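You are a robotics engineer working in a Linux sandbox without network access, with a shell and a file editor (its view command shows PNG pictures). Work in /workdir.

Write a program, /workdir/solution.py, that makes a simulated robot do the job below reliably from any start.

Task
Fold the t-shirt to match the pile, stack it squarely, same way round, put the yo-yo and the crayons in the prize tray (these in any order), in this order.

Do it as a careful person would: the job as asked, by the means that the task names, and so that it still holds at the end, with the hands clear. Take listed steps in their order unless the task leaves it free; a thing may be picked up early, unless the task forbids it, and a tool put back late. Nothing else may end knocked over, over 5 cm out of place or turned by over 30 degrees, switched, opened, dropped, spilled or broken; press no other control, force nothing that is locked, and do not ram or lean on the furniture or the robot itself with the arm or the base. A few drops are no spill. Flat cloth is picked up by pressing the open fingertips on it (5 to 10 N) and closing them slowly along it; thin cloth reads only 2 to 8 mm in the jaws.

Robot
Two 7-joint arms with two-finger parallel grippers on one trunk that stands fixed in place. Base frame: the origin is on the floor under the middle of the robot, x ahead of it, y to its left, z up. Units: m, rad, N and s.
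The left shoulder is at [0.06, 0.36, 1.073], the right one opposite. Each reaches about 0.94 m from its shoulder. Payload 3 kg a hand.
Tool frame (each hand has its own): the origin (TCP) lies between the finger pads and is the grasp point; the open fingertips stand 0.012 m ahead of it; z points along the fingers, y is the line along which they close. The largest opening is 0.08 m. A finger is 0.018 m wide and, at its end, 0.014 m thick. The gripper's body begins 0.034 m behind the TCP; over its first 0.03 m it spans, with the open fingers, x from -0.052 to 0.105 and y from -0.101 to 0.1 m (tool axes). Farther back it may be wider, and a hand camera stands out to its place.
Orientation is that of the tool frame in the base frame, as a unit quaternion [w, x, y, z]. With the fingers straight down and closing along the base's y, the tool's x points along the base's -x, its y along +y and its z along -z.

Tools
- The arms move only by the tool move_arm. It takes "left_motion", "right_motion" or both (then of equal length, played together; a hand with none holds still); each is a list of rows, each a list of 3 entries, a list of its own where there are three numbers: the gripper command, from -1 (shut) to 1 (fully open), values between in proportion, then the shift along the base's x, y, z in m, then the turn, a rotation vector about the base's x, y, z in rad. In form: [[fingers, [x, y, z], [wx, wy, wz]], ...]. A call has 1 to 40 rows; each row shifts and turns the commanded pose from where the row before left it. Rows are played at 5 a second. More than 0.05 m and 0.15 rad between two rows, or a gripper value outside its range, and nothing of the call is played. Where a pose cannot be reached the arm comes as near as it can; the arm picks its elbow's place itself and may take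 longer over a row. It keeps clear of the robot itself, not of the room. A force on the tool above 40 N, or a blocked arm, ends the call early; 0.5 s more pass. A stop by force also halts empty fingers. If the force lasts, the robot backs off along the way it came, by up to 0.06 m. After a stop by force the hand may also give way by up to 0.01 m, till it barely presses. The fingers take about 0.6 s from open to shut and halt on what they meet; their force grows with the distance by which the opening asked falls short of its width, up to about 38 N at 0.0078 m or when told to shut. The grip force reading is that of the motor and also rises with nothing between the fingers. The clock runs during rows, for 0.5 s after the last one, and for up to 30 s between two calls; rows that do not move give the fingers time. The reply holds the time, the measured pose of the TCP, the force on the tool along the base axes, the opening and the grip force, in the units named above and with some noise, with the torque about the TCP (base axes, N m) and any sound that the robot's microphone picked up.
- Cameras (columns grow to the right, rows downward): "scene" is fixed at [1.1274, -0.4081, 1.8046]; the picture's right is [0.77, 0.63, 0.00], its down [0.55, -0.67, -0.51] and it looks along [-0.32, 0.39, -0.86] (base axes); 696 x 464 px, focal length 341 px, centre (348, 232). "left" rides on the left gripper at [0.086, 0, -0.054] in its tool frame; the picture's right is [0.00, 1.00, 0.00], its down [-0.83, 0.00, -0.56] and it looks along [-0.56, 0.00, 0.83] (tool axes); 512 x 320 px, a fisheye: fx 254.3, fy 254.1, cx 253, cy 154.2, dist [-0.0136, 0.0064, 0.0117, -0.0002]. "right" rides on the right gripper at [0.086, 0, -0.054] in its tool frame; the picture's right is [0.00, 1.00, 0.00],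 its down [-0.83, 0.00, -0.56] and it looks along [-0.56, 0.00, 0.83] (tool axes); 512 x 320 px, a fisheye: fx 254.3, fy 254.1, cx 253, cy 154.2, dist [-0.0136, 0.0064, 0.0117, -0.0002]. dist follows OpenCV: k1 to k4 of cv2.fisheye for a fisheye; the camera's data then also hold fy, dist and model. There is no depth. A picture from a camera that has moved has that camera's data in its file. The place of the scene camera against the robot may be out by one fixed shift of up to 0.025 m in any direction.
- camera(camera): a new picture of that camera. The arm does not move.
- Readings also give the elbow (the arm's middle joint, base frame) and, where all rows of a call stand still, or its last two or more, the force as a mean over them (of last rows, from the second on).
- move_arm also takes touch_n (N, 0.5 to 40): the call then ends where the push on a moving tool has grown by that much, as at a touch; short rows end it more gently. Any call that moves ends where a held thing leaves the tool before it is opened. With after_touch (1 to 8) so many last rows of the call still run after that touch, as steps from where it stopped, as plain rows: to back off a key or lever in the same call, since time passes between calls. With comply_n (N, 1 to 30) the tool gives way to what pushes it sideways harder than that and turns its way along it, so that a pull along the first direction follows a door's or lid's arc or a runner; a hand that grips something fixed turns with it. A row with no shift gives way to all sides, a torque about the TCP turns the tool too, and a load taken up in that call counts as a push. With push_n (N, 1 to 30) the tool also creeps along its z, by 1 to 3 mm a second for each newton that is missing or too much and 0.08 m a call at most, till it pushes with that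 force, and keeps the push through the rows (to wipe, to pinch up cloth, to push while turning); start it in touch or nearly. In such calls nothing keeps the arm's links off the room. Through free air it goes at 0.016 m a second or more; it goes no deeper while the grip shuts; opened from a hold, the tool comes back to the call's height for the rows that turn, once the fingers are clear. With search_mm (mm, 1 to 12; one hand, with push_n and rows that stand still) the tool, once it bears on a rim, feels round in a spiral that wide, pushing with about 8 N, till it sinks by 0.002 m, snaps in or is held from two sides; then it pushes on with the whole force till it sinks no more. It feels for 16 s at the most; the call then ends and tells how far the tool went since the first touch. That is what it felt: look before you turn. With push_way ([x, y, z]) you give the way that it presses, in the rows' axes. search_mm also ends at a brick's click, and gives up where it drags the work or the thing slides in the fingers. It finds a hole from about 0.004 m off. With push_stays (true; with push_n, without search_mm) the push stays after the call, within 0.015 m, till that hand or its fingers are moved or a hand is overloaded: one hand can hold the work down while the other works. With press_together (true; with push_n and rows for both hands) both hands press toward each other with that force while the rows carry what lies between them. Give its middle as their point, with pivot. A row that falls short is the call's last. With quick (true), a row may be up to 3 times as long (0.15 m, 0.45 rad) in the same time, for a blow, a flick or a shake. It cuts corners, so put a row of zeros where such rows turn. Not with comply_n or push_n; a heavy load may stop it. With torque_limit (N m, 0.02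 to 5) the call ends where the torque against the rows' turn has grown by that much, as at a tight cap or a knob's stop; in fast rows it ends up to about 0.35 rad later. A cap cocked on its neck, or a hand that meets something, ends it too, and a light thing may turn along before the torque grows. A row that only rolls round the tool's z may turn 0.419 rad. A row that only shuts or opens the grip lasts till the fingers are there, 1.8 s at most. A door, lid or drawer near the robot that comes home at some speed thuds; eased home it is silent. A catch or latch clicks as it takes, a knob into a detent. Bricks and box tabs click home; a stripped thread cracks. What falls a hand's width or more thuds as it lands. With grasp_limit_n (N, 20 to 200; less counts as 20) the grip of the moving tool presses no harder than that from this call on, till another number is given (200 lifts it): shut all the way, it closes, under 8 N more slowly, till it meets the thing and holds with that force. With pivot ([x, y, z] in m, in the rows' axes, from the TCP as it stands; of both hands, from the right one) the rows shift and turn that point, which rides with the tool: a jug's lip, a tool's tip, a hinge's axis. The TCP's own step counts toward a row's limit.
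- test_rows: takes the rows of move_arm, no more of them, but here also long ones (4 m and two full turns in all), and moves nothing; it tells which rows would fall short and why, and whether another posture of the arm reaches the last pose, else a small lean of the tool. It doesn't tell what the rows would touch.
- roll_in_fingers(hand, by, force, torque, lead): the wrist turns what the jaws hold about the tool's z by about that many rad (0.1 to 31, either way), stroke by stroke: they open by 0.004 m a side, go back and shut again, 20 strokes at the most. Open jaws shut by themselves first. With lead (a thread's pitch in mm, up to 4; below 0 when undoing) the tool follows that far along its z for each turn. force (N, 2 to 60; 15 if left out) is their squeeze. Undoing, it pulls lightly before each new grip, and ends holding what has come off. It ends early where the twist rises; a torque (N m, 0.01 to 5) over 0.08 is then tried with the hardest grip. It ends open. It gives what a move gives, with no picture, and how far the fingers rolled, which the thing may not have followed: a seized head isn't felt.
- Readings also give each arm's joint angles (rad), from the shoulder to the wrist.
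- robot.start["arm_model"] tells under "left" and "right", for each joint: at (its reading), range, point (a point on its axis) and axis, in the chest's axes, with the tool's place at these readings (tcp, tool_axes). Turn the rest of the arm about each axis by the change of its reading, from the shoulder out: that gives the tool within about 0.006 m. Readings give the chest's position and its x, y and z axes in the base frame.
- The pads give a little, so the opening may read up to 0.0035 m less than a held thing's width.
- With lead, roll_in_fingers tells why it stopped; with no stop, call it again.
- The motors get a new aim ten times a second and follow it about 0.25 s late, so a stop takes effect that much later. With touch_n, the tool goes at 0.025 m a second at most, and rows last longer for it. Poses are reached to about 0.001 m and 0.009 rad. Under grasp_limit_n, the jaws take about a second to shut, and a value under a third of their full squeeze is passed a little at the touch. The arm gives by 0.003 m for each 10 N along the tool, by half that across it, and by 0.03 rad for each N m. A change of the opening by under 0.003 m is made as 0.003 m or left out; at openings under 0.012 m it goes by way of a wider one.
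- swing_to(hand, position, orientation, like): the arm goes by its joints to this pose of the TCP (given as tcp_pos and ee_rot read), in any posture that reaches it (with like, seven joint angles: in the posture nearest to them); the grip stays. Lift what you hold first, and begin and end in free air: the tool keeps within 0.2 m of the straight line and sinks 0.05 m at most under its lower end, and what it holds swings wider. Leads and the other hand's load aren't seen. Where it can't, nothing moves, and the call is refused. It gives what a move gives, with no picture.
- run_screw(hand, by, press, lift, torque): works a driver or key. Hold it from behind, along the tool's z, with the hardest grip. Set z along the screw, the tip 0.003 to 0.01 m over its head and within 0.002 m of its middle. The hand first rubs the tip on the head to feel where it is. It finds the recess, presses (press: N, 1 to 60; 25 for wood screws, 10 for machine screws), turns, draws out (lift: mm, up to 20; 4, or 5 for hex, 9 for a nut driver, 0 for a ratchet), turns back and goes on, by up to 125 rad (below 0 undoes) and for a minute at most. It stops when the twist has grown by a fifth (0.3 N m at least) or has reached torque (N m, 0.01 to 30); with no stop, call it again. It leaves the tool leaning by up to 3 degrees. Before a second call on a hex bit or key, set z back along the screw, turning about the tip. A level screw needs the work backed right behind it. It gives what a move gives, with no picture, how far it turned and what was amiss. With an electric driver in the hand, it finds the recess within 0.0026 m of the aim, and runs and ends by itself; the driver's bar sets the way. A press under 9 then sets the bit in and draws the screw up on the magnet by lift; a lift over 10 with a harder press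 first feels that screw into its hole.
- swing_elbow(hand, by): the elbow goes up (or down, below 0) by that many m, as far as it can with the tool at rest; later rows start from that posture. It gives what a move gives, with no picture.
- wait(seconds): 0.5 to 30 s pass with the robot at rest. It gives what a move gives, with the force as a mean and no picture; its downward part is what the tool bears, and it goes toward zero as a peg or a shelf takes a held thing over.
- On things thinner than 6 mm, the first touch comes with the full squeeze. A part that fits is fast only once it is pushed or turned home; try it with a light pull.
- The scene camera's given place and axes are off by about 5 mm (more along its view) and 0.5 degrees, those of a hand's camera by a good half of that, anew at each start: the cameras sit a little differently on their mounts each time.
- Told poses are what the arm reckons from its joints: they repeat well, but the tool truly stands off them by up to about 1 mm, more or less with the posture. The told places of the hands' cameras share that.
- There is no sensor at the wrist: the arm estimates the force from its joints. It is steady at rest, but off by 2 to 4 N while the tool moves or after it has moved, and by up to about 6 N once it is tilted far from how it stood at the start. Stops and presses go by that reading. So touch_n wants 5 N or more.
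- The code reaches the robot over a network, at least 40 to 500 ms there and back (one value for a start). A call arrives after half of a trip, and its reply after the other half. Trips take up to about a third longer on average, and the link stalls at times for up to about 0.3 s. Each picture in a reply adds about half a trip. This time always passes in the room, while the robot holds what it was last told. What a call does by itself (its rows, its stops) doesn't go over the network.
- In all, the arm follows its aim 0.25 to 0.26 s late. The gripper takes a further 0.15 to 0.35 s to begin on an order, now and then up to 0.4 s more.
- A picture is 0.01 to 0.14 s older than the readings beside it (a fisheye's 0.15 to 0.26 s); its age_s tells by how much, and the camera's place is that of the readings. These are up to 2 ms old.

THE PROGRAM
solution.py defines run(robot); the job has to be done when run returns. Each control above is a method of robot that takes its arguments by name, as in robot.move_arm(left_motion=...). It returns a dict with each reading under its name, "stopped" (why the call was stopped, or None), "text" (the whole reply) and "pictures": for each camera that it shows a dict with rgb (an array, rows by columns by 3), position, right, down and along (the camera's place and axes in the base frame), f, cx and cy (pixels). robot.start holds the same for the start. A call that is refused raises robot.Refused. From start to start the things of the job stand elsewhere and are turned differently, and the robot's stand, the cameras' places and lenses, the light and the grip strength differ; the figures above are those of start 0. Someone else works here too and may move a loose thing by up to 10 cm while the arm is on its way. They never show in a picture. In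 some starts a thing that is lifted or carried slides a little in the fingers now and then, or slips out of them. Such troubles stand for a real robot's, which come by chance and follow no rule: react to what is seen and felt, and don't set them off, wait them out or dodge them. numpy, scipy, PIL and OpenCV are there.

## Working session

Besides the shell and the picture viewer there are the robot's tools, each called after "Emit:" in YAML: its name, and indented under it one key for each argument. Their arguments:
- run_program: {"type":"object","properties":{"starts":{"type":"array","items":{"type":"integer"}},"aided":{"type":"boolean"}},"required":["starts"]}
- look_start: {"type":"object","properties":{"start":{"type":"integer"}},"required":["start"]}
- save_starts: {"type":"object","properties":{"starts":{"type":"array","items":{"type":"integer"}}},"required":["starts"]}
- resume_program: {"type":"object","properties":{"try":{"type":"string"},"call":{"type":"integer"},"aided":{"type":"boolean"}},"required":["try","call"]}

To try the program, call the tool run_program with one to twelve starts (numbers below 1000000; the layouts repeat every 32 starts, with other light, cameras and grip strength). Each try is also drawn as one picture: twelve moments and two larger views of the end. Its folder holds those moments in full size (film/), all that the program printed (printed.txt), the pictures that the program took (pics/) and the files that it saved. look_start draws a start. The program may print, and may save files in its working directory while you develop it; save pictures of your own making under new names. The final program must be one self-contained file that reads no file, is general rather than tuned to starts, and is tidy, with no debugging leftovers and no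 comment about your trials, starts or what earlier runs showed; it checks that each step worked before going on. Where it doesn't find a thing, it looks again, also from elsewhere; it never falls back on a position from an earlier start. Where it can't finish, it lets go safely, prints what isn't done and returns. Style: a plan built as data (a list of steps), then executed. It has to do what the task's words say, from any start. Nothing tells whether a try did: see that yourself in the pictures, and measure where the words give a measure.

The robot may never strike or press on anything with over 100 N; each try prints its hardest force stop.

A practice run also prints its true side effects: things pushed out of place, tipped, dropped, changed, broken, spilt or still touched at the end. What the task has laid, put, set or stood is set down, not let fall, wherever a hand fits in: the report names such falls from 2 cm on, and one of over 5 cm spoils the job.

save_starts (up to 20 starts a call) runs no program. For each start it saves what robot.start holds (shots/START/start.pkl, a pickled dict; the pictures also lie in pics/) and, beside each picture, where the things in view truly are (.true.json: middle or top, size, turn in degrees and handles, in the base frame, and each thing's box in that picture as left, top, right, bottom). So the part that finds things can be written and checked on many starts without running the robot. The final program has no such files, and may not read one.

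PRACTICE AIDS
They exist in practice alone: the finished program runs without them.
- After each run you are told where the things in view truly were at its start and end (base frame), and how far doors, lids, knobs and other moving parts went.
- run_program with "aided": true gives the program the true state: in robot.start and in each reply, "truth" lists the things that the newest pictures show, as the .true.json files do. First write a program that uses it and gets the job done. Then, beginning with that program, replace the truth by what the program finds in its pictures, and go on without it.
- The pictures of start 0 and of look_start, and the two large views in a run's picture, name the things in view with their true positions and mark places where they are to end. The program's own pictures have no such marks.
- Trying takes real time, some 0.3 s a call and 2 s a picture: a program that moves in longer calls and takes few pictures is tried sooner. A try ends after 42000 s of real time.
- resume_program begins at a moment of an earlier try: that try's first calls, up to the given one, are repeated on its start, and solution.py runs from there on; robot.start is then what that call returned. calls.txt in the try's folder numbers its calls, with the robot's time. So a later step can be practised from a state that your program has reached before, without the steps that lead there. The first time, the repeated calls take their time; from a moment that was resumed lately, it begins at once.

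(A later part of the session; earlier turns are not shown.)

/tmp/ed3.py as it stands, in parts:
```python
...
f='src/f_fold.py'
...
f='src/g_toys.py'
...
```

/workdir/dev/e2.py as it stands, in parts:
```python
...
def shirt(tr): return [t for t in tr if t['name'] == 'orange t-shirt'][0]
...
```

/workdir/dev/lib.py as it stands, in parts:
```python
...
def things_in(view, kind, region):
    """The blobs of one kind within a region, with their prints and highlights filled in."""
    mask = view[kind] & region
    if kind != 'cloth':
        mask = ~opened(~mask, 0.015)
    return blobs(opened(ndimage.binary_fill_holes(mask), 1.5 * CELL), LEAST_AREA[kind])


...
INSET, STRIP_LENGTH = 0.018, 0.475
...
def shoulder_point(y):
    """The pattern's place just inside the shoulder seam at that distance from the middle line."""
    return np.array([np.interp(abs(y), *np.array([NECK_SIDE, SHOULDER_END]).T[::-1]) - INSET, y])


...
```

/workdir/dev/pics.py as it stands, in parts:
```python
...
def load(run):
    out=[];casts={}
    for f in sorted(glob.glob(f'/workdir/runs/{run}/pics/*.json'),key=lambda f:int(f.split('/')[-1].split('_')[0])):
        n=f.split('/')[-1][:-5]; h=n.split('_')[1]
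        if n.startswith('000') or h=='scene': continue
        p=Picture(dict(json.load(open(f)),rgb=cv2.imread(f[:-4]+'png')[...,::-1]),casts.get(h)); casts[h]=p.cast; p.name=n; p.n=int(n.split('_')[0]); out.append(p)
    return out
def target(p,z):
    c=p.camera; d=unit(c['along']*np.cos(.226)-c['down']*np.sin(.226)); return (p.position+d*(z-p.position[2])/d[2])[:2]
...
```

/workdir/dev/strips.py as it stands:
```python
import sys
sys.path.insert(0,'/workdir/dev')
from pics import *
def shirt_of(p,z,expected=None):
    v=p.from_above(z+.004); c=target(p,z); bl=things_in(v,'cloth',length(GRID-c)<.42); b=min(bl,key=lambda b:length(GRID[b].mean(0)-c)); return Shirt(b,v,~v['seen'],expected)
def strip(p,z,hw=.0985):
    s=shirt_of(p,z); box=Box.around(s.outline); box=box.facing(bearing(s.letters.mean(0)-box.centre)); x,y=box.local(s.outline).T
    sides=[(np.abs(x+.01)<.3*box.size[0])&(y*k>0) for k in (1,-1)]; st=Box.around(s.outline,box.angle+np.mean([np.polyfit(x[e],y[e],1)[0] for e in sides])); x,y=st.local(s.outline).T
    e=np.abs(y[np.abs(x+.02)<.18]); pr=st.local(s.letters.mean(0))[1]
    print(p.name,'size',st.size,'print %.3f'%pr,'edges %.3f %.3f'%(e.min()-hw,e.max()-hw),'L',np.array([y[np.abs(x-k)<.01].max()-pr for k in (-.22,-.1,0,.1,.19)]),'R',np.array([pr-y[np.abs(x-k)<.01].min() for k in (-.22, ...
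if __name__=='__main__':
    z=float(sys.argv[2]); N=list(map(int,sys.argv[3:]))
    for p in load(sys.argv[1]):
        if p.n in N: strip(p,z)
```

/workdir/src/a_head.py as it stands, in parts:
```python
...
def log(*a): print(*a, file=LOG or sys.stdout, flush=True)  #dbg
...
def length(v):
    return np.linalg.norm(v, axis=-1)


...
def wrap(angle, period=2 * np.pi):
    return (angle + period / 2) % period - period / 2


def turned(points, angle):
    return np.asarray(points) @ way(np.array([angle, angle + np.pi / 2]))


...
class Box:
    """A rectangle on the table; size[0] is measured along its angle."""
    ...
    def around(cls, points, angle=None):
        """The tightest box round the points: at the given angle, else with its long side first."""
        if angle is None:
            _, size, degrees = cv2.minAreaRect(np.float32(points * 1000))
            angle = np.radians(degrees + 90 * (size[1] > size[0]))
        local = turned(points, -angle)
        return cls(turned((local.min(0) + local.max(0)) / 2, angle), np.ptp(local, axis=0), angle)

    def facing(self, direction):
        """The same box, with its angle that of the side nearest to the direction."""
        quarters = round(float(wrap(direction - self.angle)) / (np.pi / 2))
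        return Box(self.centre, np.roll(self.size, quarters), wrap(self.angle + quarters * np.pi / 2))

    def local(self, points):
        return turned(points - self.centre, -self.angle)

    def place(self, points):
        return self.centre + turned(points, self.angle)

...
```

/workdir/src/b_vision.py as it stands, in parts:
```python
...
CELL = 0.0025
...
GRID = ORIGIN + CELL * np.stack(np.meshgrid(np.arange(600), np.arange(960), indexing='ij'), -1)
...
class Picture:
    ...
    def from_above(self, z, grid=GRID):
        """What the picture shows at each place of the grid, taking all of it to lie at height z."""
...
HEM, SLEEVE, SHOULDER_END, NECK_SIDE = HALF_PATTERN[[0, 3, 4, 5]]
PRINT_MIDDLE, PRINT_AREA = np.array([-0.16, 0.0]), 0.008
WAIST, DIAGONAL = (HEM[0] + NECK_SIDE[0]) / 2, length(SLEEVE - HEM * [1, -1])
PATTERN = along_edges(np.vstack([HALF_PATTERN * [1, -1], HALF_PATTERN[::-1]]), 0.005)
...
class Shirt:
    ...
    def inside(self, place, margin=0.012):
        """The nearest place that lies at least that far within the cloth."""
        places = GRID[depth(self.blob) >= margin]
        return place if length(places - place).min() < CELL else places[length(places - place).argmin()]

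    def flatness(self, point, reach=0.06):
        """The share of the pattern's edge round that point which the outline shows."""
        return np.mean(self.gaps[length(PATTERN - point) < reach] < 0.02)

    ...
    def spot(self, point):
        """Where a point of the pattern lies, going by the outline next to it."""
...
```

View /workdir/tmp/m.png

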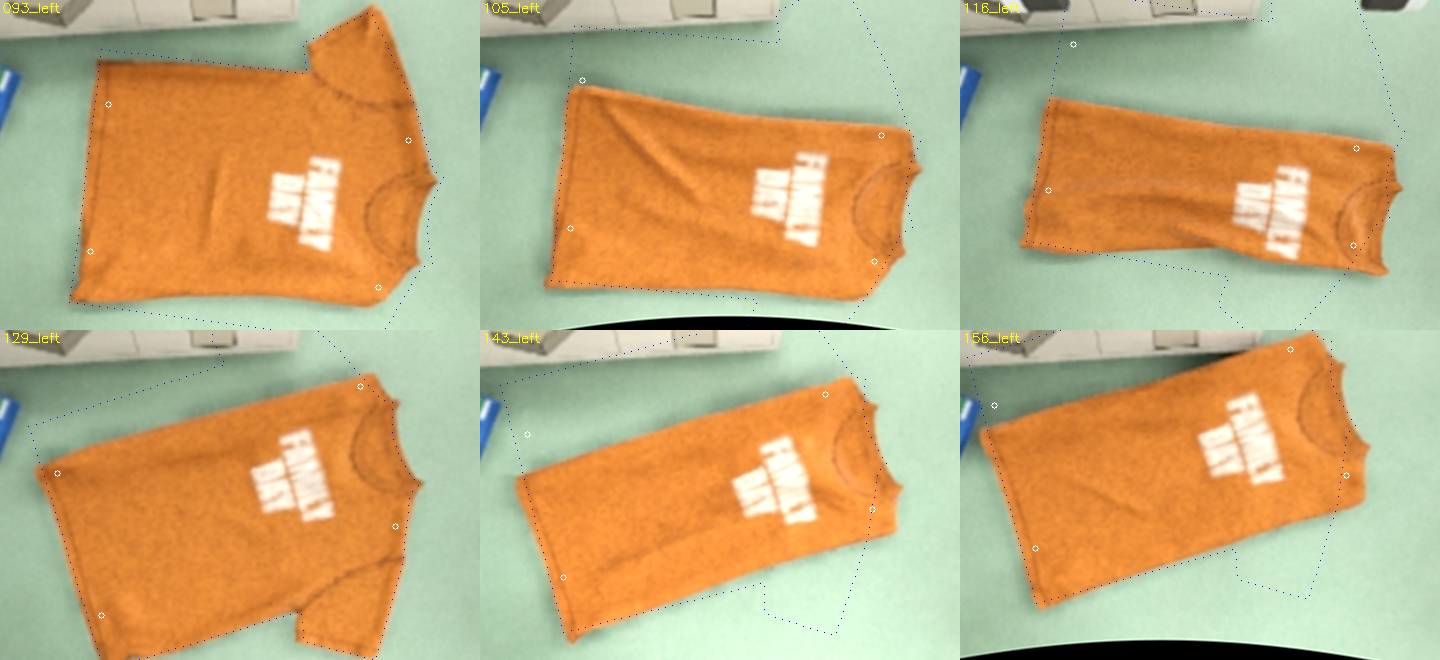

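```bash
cd /workdir && cat > dev/second.py <<'EOF'
"""collects (flat, half-folded, strip) picture triples from all runs"""
import sys,re,pickle
sys.path.insert(0,'/workdir/dev')
from strips import *
from multiprocessing import Pool
def one(d):
    run=d.split('/')[-1]; P=load(run); out=[]
    if os.path.exists(d+'/log.txt'):
        m=re.search(r'table z (\S+)',open(d+'/log.txt').read())
        if not m: return []
        z=float(m[1])
    else: z=Z[run]
    S=[]
    for p in P[4:]:
        c=target(p,z); h=p.position[2]-z
        if h<.4: continue
        try:
            v=p.from_above(z+.004); bl=things_in(v,'cloth',length(GRID-c)<.42); b=min(bl,key=lambda b:length(GRID[b].mean(0)-c)); box=Box.around(GRID[b])
        except ValueError: continue
        S.append((p,box,h,b.sum()*CELL**2))
    for i in range(len(S)-2):
        if S[i][1].size[1]>.33 and .44<S[i+1][1].size[0]<.52 and S[i+1][1].size[1]<.33 and S[i+1][3]>.75*S[i+1][1].size.prod():
            j=i+1
            while j+1<len(S) and S[j+1][0].n-S[j][0].n<4: j+=1
            if j+1<len(S): out.append((run,z,S[i][0].n,S[j][0].n,S[j+1][0].n))
    return out
Z={'043_start%d'%s:z-.004 for s,z in zip(range(245,257),(.752,.743,.742,.735,.737,.748,.743,.736,.739,.74,.749,.746))}
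if __name__=='__main__':
    cv2.setNumThreads(1)
    D=[d for b in sys.argv[1:] for d in sorted(glob.glob(f'/workdir/runs/{b}_start*'))]
    with Pool(2) as p: R=sum(p.map(one,D),[])
    pickle.dump(R,open('/workdir/tmp/triples.pkl','wb')); print(len(R))
EOF
ls runs | cut -d_ -f1 | uniq -c | tail -20 | tr '\n' ' '; OMP_NUM_THREADS=1 python3 dev/second.py 030 031 033 042 043
```

```text
     10 012       1 013       1 014       1 015      12 016       1 017      12 018       3 019       3 020       3 021      12 022      12 023      12 024      12 025      12 026      12 031      12 032      12 033      12 042      12 043 47
```

```bash
cd /workdir && OMP_NUM_THREADS=1 python3 dev/second.py 026 031 032 033 042 043 && cat > /tmp/a.py <<'EOF'
import sys,pickle
sys.path.insert(0,'/workdir/dev')
from strips import *
R=pickle.load(open('tmp/triples.pkl','rb')); out=[]
for run,z,a,b,c in R:
    P={p.n:p for p in load(run)}
    s1=shirt_of(P[a],z); s2=shirt_of(P[b],z,(s1.neck,s1.angle)); 
    try: s3=shirt_of(P[c],z,(s1.neck,s1.angle))
    except Exception: continue
    for s,n in ((s1,a),(s2,b),(s3,c)): s.pic=P[n]
    out.append((run,z,s1,s2,s3))
    loc=lambda s:turned(s.letters.mean(0)-s.neck,-s.angle)
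    box=Box.around(s3.outline).facing(s1.angle); x,y=box.local(s3.outline).T
    sides=[(np.abs(x+.01)<.3*box.size[0])&(y*k>0) for k in (1,-1)]; st=Box.around(s3.outline,box.angle+np.mean([np.polyfit(x[e],y[e],1)[0] for e in sides])); x,y=st.local(s3.outline).T
    first=max((1,-1),key=lambda side:s1.flatness(SLEEVE*[1,side],.1)); pr=st.local(s3.letters.mean(0))[1]
    E=lambda k:np.round([1e3*(k*(y[np.abs(x-q)<.012]-pr)).max(initial=0) for q in (-.21,-.1,0,.1,.18)]).astype(int)
    print(run[:3],run[9:].rjust(3),'%3d'%a,'print1',np.round(1e3*loc(s1)*[1,first]).astype(int),'%.2f'%(len(s1.letters)*CELL**2/PRINT_AREA),'print2',np.round(1e3*loc(s2)*[1,first]).astype(int),'dang %5.2f'%(first*wrap(s2.angle-s1.angle)),'1st',E(first),'2nd',E(-first),'W %.3f'%st.size[1])
pickle.dump(out,open('tmp/triples2.pkl','wb'))
EOF
OMP_NUM_THREADS=1 python3 /tmp/a.py; ls -la tmp/triples2.pkl
```

```text
75
026 200  95 print1 [-155    6] 1.01 print2 [-148   -6] dang  0.02 1st [100 100 101 105 110] 2nd [ 98  95  97 101 106] W 0.216
026 201  96 print1 [-165    3] 0.97 print2 [-150  -14] dang -0.00 1st [103 101  98 103 108] 2nd [ 99  93  91  95 104] W 0.212
026 202  87 print1 [-167    2] 1.05 print2 [-147  -17] dang -0.00 1st [-9223372036854775808 -9223372036854775808 -9223372036854775808 -9223372036854775808 -9223372036854775808] 2nd [-9223372036854775808 -9223372036854775808 -9223372036854775808 -9223372036854775808 -9223372036854775808] W 0.204
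026 203  98 print1 [-151    0] 1.03 print2 [-142  -11] dang  0.02 1st [110 108 108 108 111] 2nd [90 92 93 92 96] W 0.208
026 204  99 print1 [-160   10] 0.97 print2 [-150  -19] dang  0.02 1st [96 94 92 94 97] 2nd [100  95  96  97  99] W 0.198
026 205  84 print1 [-155    2] 1.02 print2 [-146   -5] dang  0.03 1st [108 105 104 105 112] 2nd [103 103 102 104 108] W 0.222
026 206  96 print1 [-159    5] 0.98 print2 [-148   -3] dang -0.01 1st [105 105 104 101 101] 2nd [108 101  99  99 102] W 0.213
026 207  82 print1 [-155    0] 1.00 print2 [-148  -15] dang  0.02 1st [ 99 100 100 102 107] 2nd [ 94  93  94  96 102] W 0.210
026 209  98 print1 [-160    8] 0.98 print2 [-153   -9] dang  0.00 1st [ 98  99  99 101 102] 2nd [ 97  96  97  97 102] W 0.205
026 210  82 print1 [-151    1] 1.08 print2 [-145   -8] dang  0.01 1st [94 93 93 94 97] 2nd [111 105 103 106 117] W 0.217
026 211  95 print1 [-159    6] 1.04 print2 [-152  -21] dang  0.02 1st [109 109 107 108 109] 2nd [84 81 78 80 83] W 0.196
031 212  92 print1 [-163    1] 1.01 print2 [-152  -10] dang -0.00 1st [105 101 102 105 110] 2nd [ 98  91  93  96 107] W 0.218
031 213  89 print1 [-154    5] 1.03 print2 [-145  -13] dang  0.02 1st [93 95 93 96 97] 2nd [102 101 100 104 107] W 0.206
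031 214  95 print1 [-158    1] 1.04 print2 [-150  -15] dang  0.01 1st [102 102 104 106 107] 2nd [ 98  94  96  99 101] W 0.210
031 215  87 print1 [-155    2] 0.98 print2 [-145  -21] dang  0.03 1st [113 109 101 105 107] 2nd [83 79 77 75 74] W 0.197
031 216  98 print1 [-157    7] 1.01 print2 [-150   -8] dang -0.00 1st [ 99 101 101 103 105] 2nd [103  98  97  99 104] W 0.210
031 217  99 print1 [-158    4] 1.04 print2 [-146  -13] dang  0.01 1st [102  95  87  99 108] 2nd [104 100 102 104 112] W 0.222
031 218  95 print1 [-159    2] 1.04 print2 [-150   -6] dang  0.00 1st [102 100  98 102 106] 2nd [109 102 101 104 108] W 0.218
031 219  87 print1 [-160    6] 0.98 print2 [-149  -15] dang  0.00 1st [ 93  94  93  96 100] 2nd [96 93 94 96 99] W 0.202
031 220  81 print1 [-156    4] 1.01 print2 [-145  -17] dang  0.02 1st [ 98 100  97 105 110] 2nd [ 97  92  94 103 106] W 0.215
031 221  97 print1 [-160    3] 1.04 print2 [-151  -11] dang -0.00 1st [ 92  95  92  98 104] 2nd [107  98  99 103 111] W 0.217
031 222  81 print1 [-161    8] 1.00 print2 [-150   -4] dang  0.01 1st [101 102 101 103 106] 2nd [103 102 103 103 108] W 0.213
031 223  96 print1 [-157    6] 1.02 print2 [-150  -18] dang -0.00 1st [ 97  99 101 103 104] 2nd [90 86 89 90 96] W 0.202
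032 202  90 print1 [-155    1] 1.06 print2 [-144   -9] dang  0.02 1st [92 91 90 94 98] 2nd [111 102 102 105 114] W 0.215
032 212  94 print1 [-157    1] 1.04 print2 [-152  -21] dang  0.04 1st [119 109 103 104 109] 2nd [98 91 88 86 86] W 0.217
032 212 177 print1 [-144    6] 0.98 print2 [-138  -27] dang -0.05 1st [ 89  92  91  96 103] 2nd [77 79 81 84 89] W 0.195
032 214  96 print1 [-154    4] 0.99 print2 [-149   -8] dang  0.01 1st [100 101  99 103 111] 2nd [104  99 101 101 104] W 0.217
032 214 187 print1 [-153    0] 1.07 print2 [-155    0] dang  0.03 1st [ 95  98  98 100 104] 2nd [114 108 109 110 112] W 0.217
032 215  90 print1 [-159   -1] 1.04 print2 [-151  -11] dang  0.02 1st [105 104 106 109 110] 2nd [ 94  91  91  96 102] W 0.214
032 216  94 print1 [-155    7] 1.03 print2 [-145  -14] dang  0.02 1st [102 102 102 103 108] 2nd [103  99 101 101 108] W 0.217
032 216 175 print1 [-143   10] 1.07 print2 [-140  -21] dang -0.12 1st [66 71 68 77 83] 2nd [ 98  91  90  96 109] W 0.195
032 217  99 print1 [-165    3] 1.04 print2 [-155  -13] dang  0.02 1st [ 95 101 103 108 110] 2nd [ 85  86  87  93 102] W 0.216
032 217 142 print1 [-164   -3] 0.98 print2 [-150  -40] dang -0.19 1st [ 73  73  71 104 123] 2nd [ 49  60  74  89 102] W 0.226
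032 219 106 print1 [-162   10] 0.98 print2 [-154  -24] dang  0.03 1st [101  99  94  98  98] 2nd [90 90 88 89 93] W 0.194
032 220  81 print1 [-155    3] 1.02 print2 [-145  -17] dang  0.03 1st [104  98  93 100 105] 2nd [ 95  96  95  98 103] W 0.210
032 220 157 print1 [-146    2] 1.03 print2 [-141  -21] dang -0.03 1st [101 102 102 105 110] 2nd [ 87  85  82  89 103] W 0.216
032 223  97 print1 [-153    3] 1.02 print2 [-147  -13] dang  0.01 1st [106 107 104 105 106] 2nd [94 93 93 91 93] W 0.203
032 316  82 print1 [-158    3] 1.08 print2 [-148  -18] dang  0.03 1st [105 106 101 105 106] 2nd [110 105 101 103 112] W 0.221
032 336  97 print1 [-161    6] 1.02 print2 [-153  -21] dang  0.02 1st [100 102  99 104 108] 2nd [90 84 84 87 91] W 0.201
032 360  99 print1 [-167    7] 1.01 print2 [-156  -24] dang  0.05 1st [101  95  92  93  93] 2nd [97 88 85 88 92] W 0.197
033 219 116 print1 [-166   17] 1.01 print2 [-156  -30] dang -0.03 1st [85 82 78 91 99] 2nd [84 81 83 88 94] W 0.194
033 219 154 print1 [-151    4] 0.98 print2 [-146   55] dang  0.08 1st [ 90  95  97 102 109] 2nd [110  92 103 102  97] W 0.220
033 224 114 print1 [-156    0] 1.02 print2 [-144  -14] dang  0.02 1st [120 109 102  97 101] 2nd [154 151 145 139 143] W 0.276
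033 227 106 print1 [-153    8] 1.02 print2 [-142   -9] dang  0.04 1st [108 104  96 102 109] 2nd [106 100  96  97  99] W 0.215
033 228  87 print1 [-162   -1] 1.01 print2 [-149  -14] dang -0.01 1st [104 102 101 104 107] 2nd [105 101 100 104 114] W 0.223
033 229  95 print1 [-154    6] 1.01 print2 [-142  -12] dang  0.03 1st [ 98 100  98 104 106] 2nd [101 100 101 104 113] W 0.218
033 230  98 print1 [-160    5] 1.03 print2 [-149  -12] dang  0.01 1st [ 98  96  93  97 102] 2nd [106 104 103 104 108] W 0.212
033 231  86 print1 [-154    7] 1.08 print2 [-148   -4] dang  0.03 1st [101 101 100 102 102] 2nd [103 102 100 104 108] W 0.211
033 232  94 print1 [-157    0] 0.94 print2 [-148  -25] dang  0.02 1st [106 102 101  98  99] 2nd [86 82 78 79 76] W 0.192
033 233  96 print1 [-158    4] 1.01 print2 [-150   -9] dang  0.01 1st [102 102 101 104 105] 2nd [91 90 91 92 97] W 0.206
033 360  94 print1 [-157   11] 0.98 print2 [-147  -12] dang  0.04 1st [ 91  96  95  97 103] 2nd [99 94 93 94 97] W 0.202
042   0 117 print1 [-159    7] 1.01 print2 [-147  -11] dang -0.00 1st [ 99  91  90  93 101] 2nd [113 109 108 112 118] W 0.220
042 234  89 print1 [-153    5] 0.98 print2 [-138  -15] dang  0.04 1st [108 103 100 100  99] 2nd [107 101 100 100  99] W 0.215
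042 236  99 print1 [-159    7] 1.05 print2 [-149   -8] dang  0.02 1st [136 111  99 100 102] 2nd [164 160 159 151 142] W 0.300
042 237  84 print1 [-158    3] 1.05 print2 [-149  -12] dang  0.02 1st [108 101  96 100 106] 2nd [108 103 101 101 107] W 0.216
042 238  94 print1 [-158    4] 1.07 print2 [-153  -26] dang  0.05 1st [116 107 102 102 100] 2nd [92 86 83 81 82] W 0.209
042 239  96 print1 [-154    3] 1.05 print2 [-146  -20] dang  0.01 1st [101  99  98 102 105] 2nd [94 93 94 97 99] W 0.206
042 241  96 print1 [-156   -2] 1.04 print2 [-145  -12] dang  0.02 1st [109 103  99 103 111] 2nd [110 103 104 104 110] W 0.223
042 242  83 print1 [-158    5] 1.04 print2 [-148   -9] dang  0.01 1st [105  99  96  98 102] 2nd [105 102 101 101 105] W 0.213
042 243  89 print1 [-157    2] 1.01 print2 [-149   -8] dang  0.02 1st [106 100  98  99  97] 2nd [109 103 102 103 107] W 0.216
042 244  94 print1 [-167    3] 0.99 print2 [-154   -8] dang  0.01 1st [112 103  95  93  98] 2nd [164 160 157 150 146] W 0.276
043 245  88 print1 [-161    5] 1.05 print2 [-150  -19] dang  0.02 1st [123 110 103 108 112] 2nd [102 101  96 105 101] W 0.234
043 246 112 print1 [-157    3] 1.04 print2 [-150  -19] dang  0.03 1st [112 105  99 103 108] 2nd [99 91 89 90 93] W 0.214
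043 247  85 print1 [-153    3] 0.99 print2 [-143  -14] dang  0.01 1st [ 98  97  94  98 100] 2nd [101  95  95  96 101] W 0.203
043 248  93 print1 [-169    2] 1.05 print2 [-156  -32] dang  0.04 1st [118 111 103 104 102] 2nd [84 73 60 70 70] W 0.203
043 248 129 print1 [-149    3] 1.08 print2 [-142   51] dang  0.05 1st [129 123 122 119 123] 2nd [120 121 114 120 114] W 0.252
043 248 169 print1 [-156    1] 1.04 print2 [-148  -41] dang -0.09 1st [ 86  90 100 108 115] 2nd [56 58 67 77 86] W 0.201
043 249 115 print1 [-148    7] 0.96 print2 [-144   -6] dang  0.01 1st [ 88 111 111 110 113] 2nd [94 93 92 93 99] W 0.212
043 250 105 print1 [-164    2] 1.04 print2 [-151  -20] dang  0.02 1st [110 105 103 101 100] 2nd [99 91 87 89 94] W 0.209
043 251  88 print1 [-152   -1] 1.03 print2 [-148  -10] dang  0.01 1st [100  97  96  97  97] 2nd [108 103 101 103 106] W 0.210
043 252  80 print1 [-153    3] 1.09 print2 [-148  -26] dang  0.05 1st [109 105 103 102  98] 2nd [96 83 80 81 82] W 0.206
043 253 120 print1 [-147    2] 1.00 print2 [-146  -25] dang  0.04 1st [ 99 102 101 100  97] 2nd [93 83 83 83 84] W 0.197
043 254  96 print1 [-161    6] 1.02 print2 [-153  -15] dang  0.02 1st [94 92 87 91 91] 2nd [101 102  97 101 113] W 0.211
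043 255  93 print1 [-158    7] 1.03 print2 [-147  -14] dang  0.01 1st [104 100  96  96  96] 2nd [116 109 106 108 111] W 0.220
043 256  83 print1 [-158    9] 0.90 print2 [-144   -8] dang  0.00 1st [111 107 105 109 113] 2nd [100  94  93  95 102] W 0.215
-rw-r--r-- 1 agent agent 695226514 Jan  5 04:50 tmp/triples2.pkl/tmp/a.py:15: RuntimeWarning: Mean of empty slice.
  first=max((1,-1),key=lambda side:s1.flatness(SLEEVE*[1,side],.1)); pr=st.local(s3.letters.mean(0))[1]
numpy/_core/_methods.py:136: RuntimeWarning: invalid value encountered in divide
  ret = um.true_divide(
/tmp/a.py:16: RuntimeWarning: invalid value encountered in cast
  E=lambda k:np.round([1e3*(k*(y[np.abs(x-q)<.012]-pr)).max(initial=0) for q in (-.21,-.1,0,.1,.18)]).astype(int)
```

```bash
cd /workdir; cat > /tmp/b.py <<'EOF'
import sys,pickle,re
sys.path.insert(0,'/workdir/dev')
from strips import *
R=pickle.load(open('tmp/triples2.pkl','rb')); out=[]
for run,z,s1,s2,s3 in R:
    n=(s1.pic.n,s2.pic.n,s3.pic.n)
    for s in (s1,s2,s3): del s.pic
    if not len(s3.letters) or Box.around(s3.outline).size[1]>.26: continue
    hw=.0985; logged=None
    if os.path.exists(f'runs/{run}/log.txt'):
        t=open(f'runs/{run}/log.txt').read(); F=re.findall(r'^fold_under (\S+) (\S+) (\S+) \[(.*)\]',t,re.M)
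        if n[0]<135 and len(F)>1: logged=[np.array(f[3].split(),float).reshape(2,2) for f in F[:2]]
    for s in (s1,s2,s3): s.blob=np.packbits(s.blob)
    out.append((run,z,n,s1,s2,s3,logged))
pickle.dump(out,open('tmp/triples3.pkl','wb'))
EOF
python3 /tmp/b.py; rm tmp/triples2.pkl; cat > /tmp/c.py <<'EOF'
import sys,pickle,re
sys.path.insert(0,'/workdir/dev')
from strips import *
R=pickle.load(open('tmp/triples3.pkl','rb')); hw=.0985; D=[]
def collar(s,ang):
    """middle between the collar's tips, by a local fit"""
    pr=s.letters.mean(0); o=turned(s.outline-pr,-ang); o=o[o[:,0]>.1]; pat=PATTERN[PATTERN[:,0]>-.0125]; T=cKDTree(np.vstack([o+(np.roll(o,-1,0)-o)*k*(length(np.roll(o,-1,0)-o)<.01)[:,None] for k in (0,.33,.66)]))
    G=np.array(list(product(np.arange(.13,.185,.002),np.arange(-.03,.031,.001)))); c=np.minimum(T.query(G[:,None]+pat)[0],.006).mean(1); g=G[c.argmin()]
    return pr+turned(g,ang),c.min()
for run,z,n,s1,s2,s3,logged in R:
    for s in (s1,s2,s3): s.blob=np.unpackbits(s.blob).reshape(GRID.shape[:2])>0
    first=max((1,-1),key=lambda side:s1.flatness(SLEEVE*[1,side],.1))
    def places(shirt,side,narrower=0):
        line=np.array([shoulder_point(side*hw),[HEM[0]+INSET,side*hw]]); line[:,1]-=side*narrower
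        outline=turned(shirt.outline-shirt.neck,-shirt.angle); hem=outline[outline[:,0]<HEM[0]+.04]
        g=np.clip(HEM[1]-(side*hem[:,1]).max(),0,.03); at=hem[length(hem-[HEM[0]-.02,line[1,1]-side*g/2]).argmin()]+[INSET,0]
        P=np.array([shirt.inside(shirt.spot(line[0])),shirt.inside(shirt.place(at))]); return P,shirt.place(line),g
    x,y=turned(s2.outline-s2.neck,-s2.angle).T; exc=np.max(first*y[np.abs(x-WAIST)<.02],initial=0)-hw
    P1,G1,g1=places(s1,first); P2,G2,g2=places(s2,-first,np.clip(exc/2,-.008,.008))
    if logged: P1,P2=s1.place(logged[0]),s2.place(logged[1])
    box=Box.around(s3.outline).facing(s1.angle); x,y=box.local(s3.outline).T
    sides=[(np.abs(x+.01)<.3*box.size[0])&(y*k>0) for k in (1,-1)]; a3=box.angle+np.mean([np.polyfit(x[e],y[e],1)[0] for e in sides])
    d=dict(run=run,n=n,first=first,g2=g2,a3=first*wrap(a3-s1.angle),a2=first*wrap(s2.angle-s1.angle))
    for k,s,ang in ((1,s1,s1.angle),(2,s2,s1.angle),(3,s3,a3)):
        pr=s.letters.mean(0); L=lambda q:turned(q-pr,-ang)*[1,first]; c,cq=collar(s,ang); o=L(s.outline)
        d['c%d'%k]=L(c); d['cq%d'%k]=cq; d['pr%d'%k]=turned(pr-s1.letters.mean(0),-s1.angle)*[1,first]; d['o%d'%k]=o; d['l%d'%k]=L(s.letters)
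        d['A%d'%k],d['B%d'%k]=[np.array([(sg*o[np.abs(o[:,0]-q)<.012,1]).max(initial=0) for q in (-.28,-.18,-.08,.02,.10)]) for sg in (1,-1)]
        if k==1: d['P1'],d['G1']=L(P1),L(G1)
        if k==2: d['P2'],d['G2']=L(P2),L(G2)
    D.append(d); m=lambda v:np.round(1e3*np.array(v)).astype(int)
    print(run[:3],run[9:].rjust(3),'%3d %2d'%(n[0],first),'col',m([d['c%d'%k][1] for k in (1,2,3)]),'pr',m([d['pr2'][1],d['pr3'][1]]),'P1',m(d['P1'][:,1]),'A2',m(d['A2']),'P2',m(-d['P2'][:,1]),'G2',m(-d['G2'][:,1]),'B2',m(d['B2'][[0,2,4]]),'B3',m(d['B3']),'a3 %.2f'%d['a3'])
pickle.dump(D,open('tmp/D.pkl','wb'))
EOF
python3 /tmp/c.py | tail -48
```

```text
032 212  94  1 col [ 4 10  1] pr [ 6 -4] P1 [108  81] A2 [105  95  90 105 113] P2 [83 98] G2 [81 97] B2 [172 141 118] B3 [98 90 88 85 88] a3 0.03
032 212 177 -1 col [ 1 -2  3] pr [ 7 -5] P1 [101  87] A2 [ 96  92  91  92 100] P2 [88 68] G2 [84 65] B2 [136 117 100] B3 [78 79 81 84 90] a3 -0.04
032 214  96  1 col [3 5 4] pr [ 7 -4] P1 [107  89] A2 [ 98  94  92 100 109] P2 [101  98] G2 [ 96 102] B2 [174 147 129] B3 [103  99 101 101 105] a3 0.01
032 214 187  1 col [6 5 2] pr [15  4] P1 [105  70] A2 [ 96  95  95  97 104] P2 [96 86] G2 [ 95 108] B2 [101 106 112] B3 [114 108 109 110 112] a3 0.01
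032 215  90  1 col [ 7 11 -3] pr [13  5] P1 [108  90] A2 [103  98 101 109 113] P2 [95 94] G2 [90 96] B2 [169 151 133] B3 [ 94  91  91  98 102] a3 0.02
032 216  94  1 col [-4 -1 -4] pr [ 4 -2] P1 [106  85] A2 [ 99  97  97 101 109] P2 [95 94] G2 [89 98] B2 [172 148 130] B3 [101  99 102 102 109] a3 0.02
032 216 175  1 col [-30 -30 -25] pr [17 20] P1 [91 98] A2 [86 85 89 90 90] P2 [103  44] G2 [97 47] B2 [117 158 127] B3 [ 96  90  90 100 111] a3 -0.12
032 217  99  1 col [ 0  4 -6] pr [ 7 -7] P1 [103  87] A2 [ 98  99  94 103 113] P2 [96 87] G2 [91 98] B2 [166 145 131] B3 [ 85  87  87  93 103] a3 0.04
032 217 142 -1 col [ 1 21 30] pr [2 5] P1 [102  74] A2 [108  82  68  97 119] P2 [86  6] G2 [86  8] B2 [ 81 114 109] B3 [ 50  61  74  89 102] a3 -0.09
032 219 106  1 col [-1  8 -9] pr [ 5 -3] P1 [100  76] A2 [ 96  91  90  97 102] P2 [83 94] G2 [79 92] B2 [164 141 127] B3 [90 90 88 90 93] a3 0.03
032 220  81  1 col [6 8 4] pr [8 1] P1 [107  89] A2 [ 97  89  88 101 108] P2 [94 95] G2 [86 98] B2 [177 139 117] B3 [ 95  96  95  98 103] a3 0.01
032 220 157 -1 col [ 3 -5 -1] pr [ 9 -8] P1 [103 100] A2 [101  97  98 101 106] P2 [95 75] G2 [88 75] B2 [143 137 123] B3 [ 87  85  83  90 106] a3 -0.02
032 223  97  1 col [8 6 2] pr [9 1] P1 [107  85] A2 [104 104 100 104 108] P2 [94 92] G2 [89 94] B2 [170 138 122] B3 [94 93 92 91 94] a3 0.00
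032 316  82  1 col [ 4 17  4] pr [ 2 -1] P1 [106  86] A2 [111 101  98 107 113] P2 [93 94] G2 [85 97] B2 [176 137 107] B3 [109 105 100 105 112] a3 0.00
032 336  97  1 col [ 2  6 -3] pr [ 6 -4] P1 [103  86] A2 [ 99 100  95 102 107] P2 [87 89] G2 [84 91] B2 [167 134 117] B3 [89 84 84 87 92] a3 0.01
032 360  99  1 col [ 3  6 -4] pr [6 5] P1 [100  76] A2 [ 99  93  91  96 102] P2 [84 89] G2 [77 96] B2 [163 145 123] B3 [95 88 85 88 95] a3 0.03
033 219 116  1 col [ 4 15  7] pr [-5 -7] P1 [96 76] A2 [ 99  89  78  92 103] P2 [82 65] G2 [80 68] B2 [134 128 118] B3 [85 81 83 88 94] a3 -0.02
033 219 154 -1 col [-4 -7  8] pr [  9 -62] P1 [98 99] A2 [100  97  97  97 101] P2 [92 84] G2 [137 168] B2 [ 95 102 103] B3 [108  96 103 102  96] a3 0.03
033 227 106  1 col [ 4 11 10] pr [ 6 -7] P1 [106  86] A2 [ 97  85  85  96 106] P2 [ 98 104] G2 [ 93 108] B2 [179 150 135] B3 [105  99  96  97 101] a3 0.02
033 228  87  1 col [-1  5  0] pr [9 6] P1 [106  92] A2 [110  96  98 105 111] P2 [102  85] G2 [93 90] B2 [158 151 134] B3 [104 101  99 105 115] a3 0.01
033 229  95  1 col [-1  5  2] pr [ 8 -5] P1 [106  84] A2 [ 94  92  92  97 104] P2 [97 97] G2 [ 91 104] B2 [176 149 134] B3 [102 100 101 105 113] a3 0.02
033 230  98  1 col [-1  3 -6] pr [10  4] P1 [104  79] A2 [ 96  88  88  95 106] P2 [99 95] G2 [94 98] B2 [166 147 132] B3 [107 104 103 104 108] a3 0.03
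033 231  86  1 col [  0  -1 -12] pr [16 -1] P1 [102  87] A2 [ 93  92  93  97 100] P2 [100 110] G2 [ 96 107] B2 [181 154 138] B3 [104 102 100 104 107] a3 0.01
033 232  94  1 col [-13   3   2] pr [  8 -12] P1 [101  91] A2 [95 96 94 94 98] P2 [74 78] G2 [79 88] B2 [159 140 123] B3 [85 82 78 78 76] a3 -0.01
033 233  96  1 col [-3 -1 -6] pr [ 9 -4] P1 [102  81] A2 [ 98  99  98 102 106] P2 [99 90] G2 [92 98] B2 [170 157 136] B3 [90 90 91 92 98] a3 0.02
033 360  94  1 col [ 5 11  6] pr [  0 -10] P1 [102  80] A2 [ 94  94  90  96 102] P2 [90 95] G2 [ 89 106] B2 [177 148 123] B3 [99 92 94 96 97] a3 0.02
042   0 117  1 col [-2  2 -7] pr [ 1 -1] P1 [103  86] A2 [103  92  88  96 106] P2 [102  99] G2 [95 94] B2 [168 139 119] B3 [113 110 108 112 120] a3 -0.00
042 234  89  1 col [-5  3  2] pr [ 5 -8] P1 [102  89] A2 [95 90 89 95 98] P2 [ 93 102] G2 [ 88 103] B2 [177 148 138] B3 [105 101 100 100 100] a3 0.03
042 237  84  1 col [ 8 13 -2] pr [6 0] P1 [109  88] A2 [101  92  89  99 110] P2 [ 97 104] G2 [ 93 100] B2 [170 153 125] B3 [108 103 101 102 107] a3 0.02
042 238  94  1 col [ 6 12 -3] pr [ 7 -5] P1 [104  79] A2 [104  93  91 100 104] P2 [70 94] G2 [75 95] B2 [168 138 119] B3 [91 86 83 81 81] a3 0.03
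042 239  96  1 col [8 9 4] pr [ 8 -1] P1 [107  91] A2 [108  97  93 102 111] P2 [93 88] G2 [85 91] B2 [165 130 106] B3 [93 93 93 98 98] a3 0.00
042 241  96  1 col [ 9 12  2] pr [7 2] P1 [110  98] A2 [105  97  95 104 116] P2 [ 96 100] G2 [ 92 100] B2 [177 140 119] B3 [108 103 104 104 110] a3 0.02
042 242  83  1 col [ 5 12 -1] pr [ 6 -2] P1 [106  87] A2 [100  90  86  96 105] P2 [96 99] G2 [ 96 101] B2 [170 149 130] B3 [105 103 102 100 105] a3 0.03
042 243  89  1 col [ 3  5 -5] pr [ 9 -1] P1 [105  95] A2 [ 98  93  91  97 102] P2 [ 99 105] G2 [ 94 104] B2 [175 153 133] B3 [109 103 102 103 107] a3 0.05
043 245  88  1 col [ 7 11  7] pr [-1 -4] P1 [105  85] A2 [121 106  99 108 113] P2 [93 98] G2 [86 92] B2 [169 134 112] B3 [102 101  97 107 101] a3 -0.01
043 246 112  1 col [ 7 15  6] pr [ 2 -6] P1 [106  90] A2 [110  98  91  99 108] P2 [ 89 102] G2 [84 97] B2 [169 141 125] B3 [98 91 89 90 94] a3 0.00
043 247  85  1 col [1 1 1] pr [ 9 -1] P1 [102  92] A2 [102  97  93  95 101] P2 [97 92] G2 [91 95] B2 [166 144 127] B3 [100  95  95  97 102] a3 0.00
043 248  93  1 col [-19  -4 -23] pr [ 7 -9] P1 [99 88] A2 [112 105  98 104 107] P2 [66 81] G2 [70 85] B2 [157 135 127] B3 [85 72 60 70 70] a3 0.03
043 248 129 -1 col [-1 -5  1] pr [  8 -52] P1 [98 97] A2 [109 106 100 100 105] P2 [ 98 101] G2 [136 156] B2 [112 115 108] B3 [121 120 114 120 114] a3 -0.00
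043 248 169  1 col [-7 13 14] pr [ 2 -2] P1 [100  99] A2 [101  86  95 108 117] P2 [85 34] G2 [74 38] B2 [107 117 106] B3 [56 58 67 77 86] a3 -0.01
043 249 115  1 col [-4 -3 -4] pr [11 -3] P1 [100  84] A2 [101 101 103 104 106] P2 [104 100] G2 [92 97] B2 [178 151 129] B3 [94 93 92 93 99] a3 0.02
043 250 105  1 col [-11  -4 -17] pr [ 5 -4] P1 [101  93] A2 [108 101  98  99 105] P2 [80 93] G2 [84 92] B2 [163 137 126] B3 [99 91 87 90 95] a3 0.02
043 251  88  1 col [ 5  1 -4] pr [11  8] P1 [105  90] A2 [96 93 93 95 97] P2 [100 100] G2 [95 99] B2 [169 151 134] B3 [108 103 101 103 106] a3 0.01
043 252  80  1 col [ 5 11 -5] pr [ 5 -7] P1 [106  92] A2 [ 95  91  88  97 106] P2 [72 97] G2 [75 97] B2 [169 137 120] B3 [95 81 79 81 82] a3 0.03
043 253 120 -1 col [ -1   2 -13] pr [12 -2] P1 [98 95] A2 [92 93 96 95 99] P2 [72 93] G2 [77 94] B2 [168 140 125] B3 [90 83 83 83 86] a3 0.01
043 254  96  1 col [ 2  8 -8] pr [2 3] P1 [102  84] A2 [103  93  85  94 100] P2 [96 97] G2 [90 97] B2 [168 144 122] B3 [101 102  97 101 113] a3 0.02
043 255  93  1 col [ 1  5 -7] pr [ 4 -3] P1 [103  88] A2 [ 98  92  90  97 100] P2 [ 96 105] G2 [92 96] B2 [164 140 121] B3 [115 108 106 107 111] a3 0.01
043 256  83  1 col [-14  -4  -8] pr [ -1 -10] P1 [97 88] A2 [115 105 100 106 113] P2 [102  96] G2 [92 94] B2 [174 139 123] B3 [ 99  94  94  96 102] a3 0.00
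```

```bash
cd /workdir && cat > /tmp/d.py <<'EOF'
import pickle,numpy as np
np.set_printoptions(precision=2,suppress=True,linewidth=200)
D=[d for d in pickle.load(open('tmp/D.pkl','rb')) if d['n'][0]<118]; print(len(D))
g=lambda k:np.array([d[k] for d in D])*1e3
A2,B2,A3,B3,P2,G2,P1=g('A2'),g('B2'),g('A3'),g('B3'),-g('P2')[...,1],-g('G2')[...,1],g('P1')[...,1]
W=A3+B3
for k,v in dict(A2=A2,B2=B2,A3=A3,B3=B3,W=W,P2=P2,G2=G2,P1=P1,g2=g('g2'),a3=g('a3'),a2=g('a2'),c1=g('c1'),c2=g('c2'),c3=g('c3'),P2x=g('P2')[...,0],P1x=g('P1')[...,0]).items(): print(k,v.mean(0),v.std(0))
def reg(name,y,**X):
    M=np.c_[tuple(x-x.mean() for x in X.values())+(np.ones(len(y)),)]; c=np.linalg.lstsq(M,y,rcond=None)[0]; r=y-M@c
    print(name,dict(zip(list(X)+['1'],c.round(2).tolist())),'sd %.1f -> %.1f'%(y.std(),r.std()),'worst',np.sort(r)[[0,-1]])
for i in range(5): reg('B3[%d]'%i,B3[:,i],Ps=P2[:,0],Ph=P2[:,1],ds=G2[:,0]-P2[:,0],dh=G2[:,1]-P2[:,1],c=g('c2')[:,1],Bh=B2[:,0])
for i in range(5): reg('W[%d]'%i,W[:,i],Ps=P2[:,0],Ph=P2[:,1],A=A2[:,i],Bh=B2[:,0])
for i in range(5): reg('A3[%d]'%i,A3[:,i],A=A2[:,i],ds=G2[:,0]-P2[:,0],dh=G2[:,1]-P2[:,1])
reg('collar off',g('c3')[:,1]-(A3-B3)[:,4]/2,Ps=P2[:,0],A=A2[:,4],c=g('c2')[:,1])
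reg('collar off',g('c3')[:,1]-(A3-B3)[:,4]/2,Ps=P2[:,0],A=A2[:,4])
EOF
python3 /tmp/d.py
```

```text
62
A2 [100.8   95.34  93.13  99.66 106.34] [5.62 4.77 5.18 4.2  4.73]
B2 [168.73 159.16 145.93 134.05 127.92] [7.15 6.91 8.29 7.87 8.52]
A3 [102.62 100.47  98.55 101.9  104.15] [6.63 5.32 5.45 4.51 5.17]
B3 [ 99.1   95.07  94.38  96.77 101.53] [ 7.55  7.7   8.48  8.69 10.19]
W [201.72 195.53 192.93 198.67 205.68] [ 9.41  8.02  8.87  9.08 11.56]
P2 [93.59 94.16] [8.7  7.36]
G2 [89.22 96.29] [6.2  6.02]
P1 [104.31  86.26] [3.08 4.73]
g2 0.0 0.0
a3 12.296042364245924 15.079287374603684
a2 17.272969302742336 15.191278643640931
c1 [152.06   0.32] [3.77 6.29]
c2 [148.39   4.82] [2.87 5.77]
c3 [147.87  -2.9 ] [3.05 5.99]
P2x [ 114.01 -303.21] [4.85 5.32]
P1x [ 115.31 -292.77] [3.38 5.96]
B3[0] {'Ps': 0.62, 'Ph': 0.54, 'ds': 0.51, 'dh': -0.24, 'c': 0.17, 'Bh': -0.24, '1': 99.1} sd 7.6 -> 4.2 worst [-9.98 11.68]
B3[1] {'Ps': 0.68, 'Ph': 0.37, 'ds': 0.27, 'dh': -0.2, 'c': 0.23, 'Bh': -0.08, '1': 95.07} sd 7.7 -> 3.7 worst [-7.9   9.58]
B3[2] {'Ps': 0.87, 'Ph': 0.32, 'ds': 0.27, 'dh': -0.03, 'c': 0.31, 'Bh': -0.09, '1': 94.38} sd 8.5 -> 3.6 worst [-7.81  8.5 ]
B3[3] {'Ps': 0.92, 'Ph': 0.11, 'ds': 0.24, 'dh': -0.2, 'c': 0.4, 'Bh': -0.03, '1': 96.77} sd 8.7 -> 4.0 worst [-9.63  8.27]
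B3[4] {'Ps': 1.12, 'Ph': 0.28, 'ds': 0.2, 'dh': 0.08, 'c': 0.41, 'Bh': -0.29, '1': 101.53} sd 10.2 -> 4.5 worst [-8.45 10.16]
W[0] {'Ps': 0.01, 'Ph': 1.05, 'A': 0.83, 'Bh': -0.12, '1': 201.72} sd 9.4 -> 5.0 worst [-10.1   11.88]
W[1] {'Ps': 0.27, 'Ph': 0.66, 'A': 0.52, 'Bh': 0.12, '1': 195.53} sd 8.0 -> 4.1 worst [-7.9  11.94]
W[2] {'Ps': 0.58, 'Ph': 0.42, 'A': 0.53, 'Bh': 0.15, '1': 192.93} sd 8.9 -> 3.6 worst [-9.45  6.68]
W[3] {'Ps': 0.75, 'Ph': 0.24, 'A': 0.62, 'Bh': 0.1, '1': 198.67} sd 9.1 -> 4.1 worst [-8.12 12.27]
W[4] {'Ps': 1.1, 'Ph': 0.19, 'A': 0.89, 'Bh': -0.08, '1': 205.68} sd 11.6 -> 4.4 worst [-8.18 10.99]
A3[0] {'A': 0.72, 'ds': 0.56, 'dh': -0.29, '1': 102.62} sd 6.6 -> 4.7 worst [-16.47  10.03]
A3[1] {'A': 0.75, 'ds': 0.37, 'dh': -0.18, '1': 100.47} sd 5.3 -> 3.8 worst [-13.7   10.07]
A3[2] {'A': 0.94, 'ds': 0.29, 'dh': -0.1, '1': 98.55} sd 5.4 -> 2.7 worst [-6.46  6.1 ]
A3[3] {'A': 0.91, 'ds': 0.01, 'dh': 0.07, '1': 101.9} sd 4.5 -> 2.4 worst [-6.55  5.37]
A3[4] {'A': 0.91, 'ds': -0.2, 'dh': 0.1, '1': 104.15} sd 5.2 -> 2.6 worst [-7.94  6.21]
collar off {'Ps': 0.64, 'A': -0.68, 'c': 1.0, '1': -4.21} sd 8.2 -> 4.0 worst [-8.6  7.5]
collar off {'Ps': 0.5, 'A': -0.38, '1': -4.21} sd 8.2 -> 6.7 worst [-20.45  14.05]
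```

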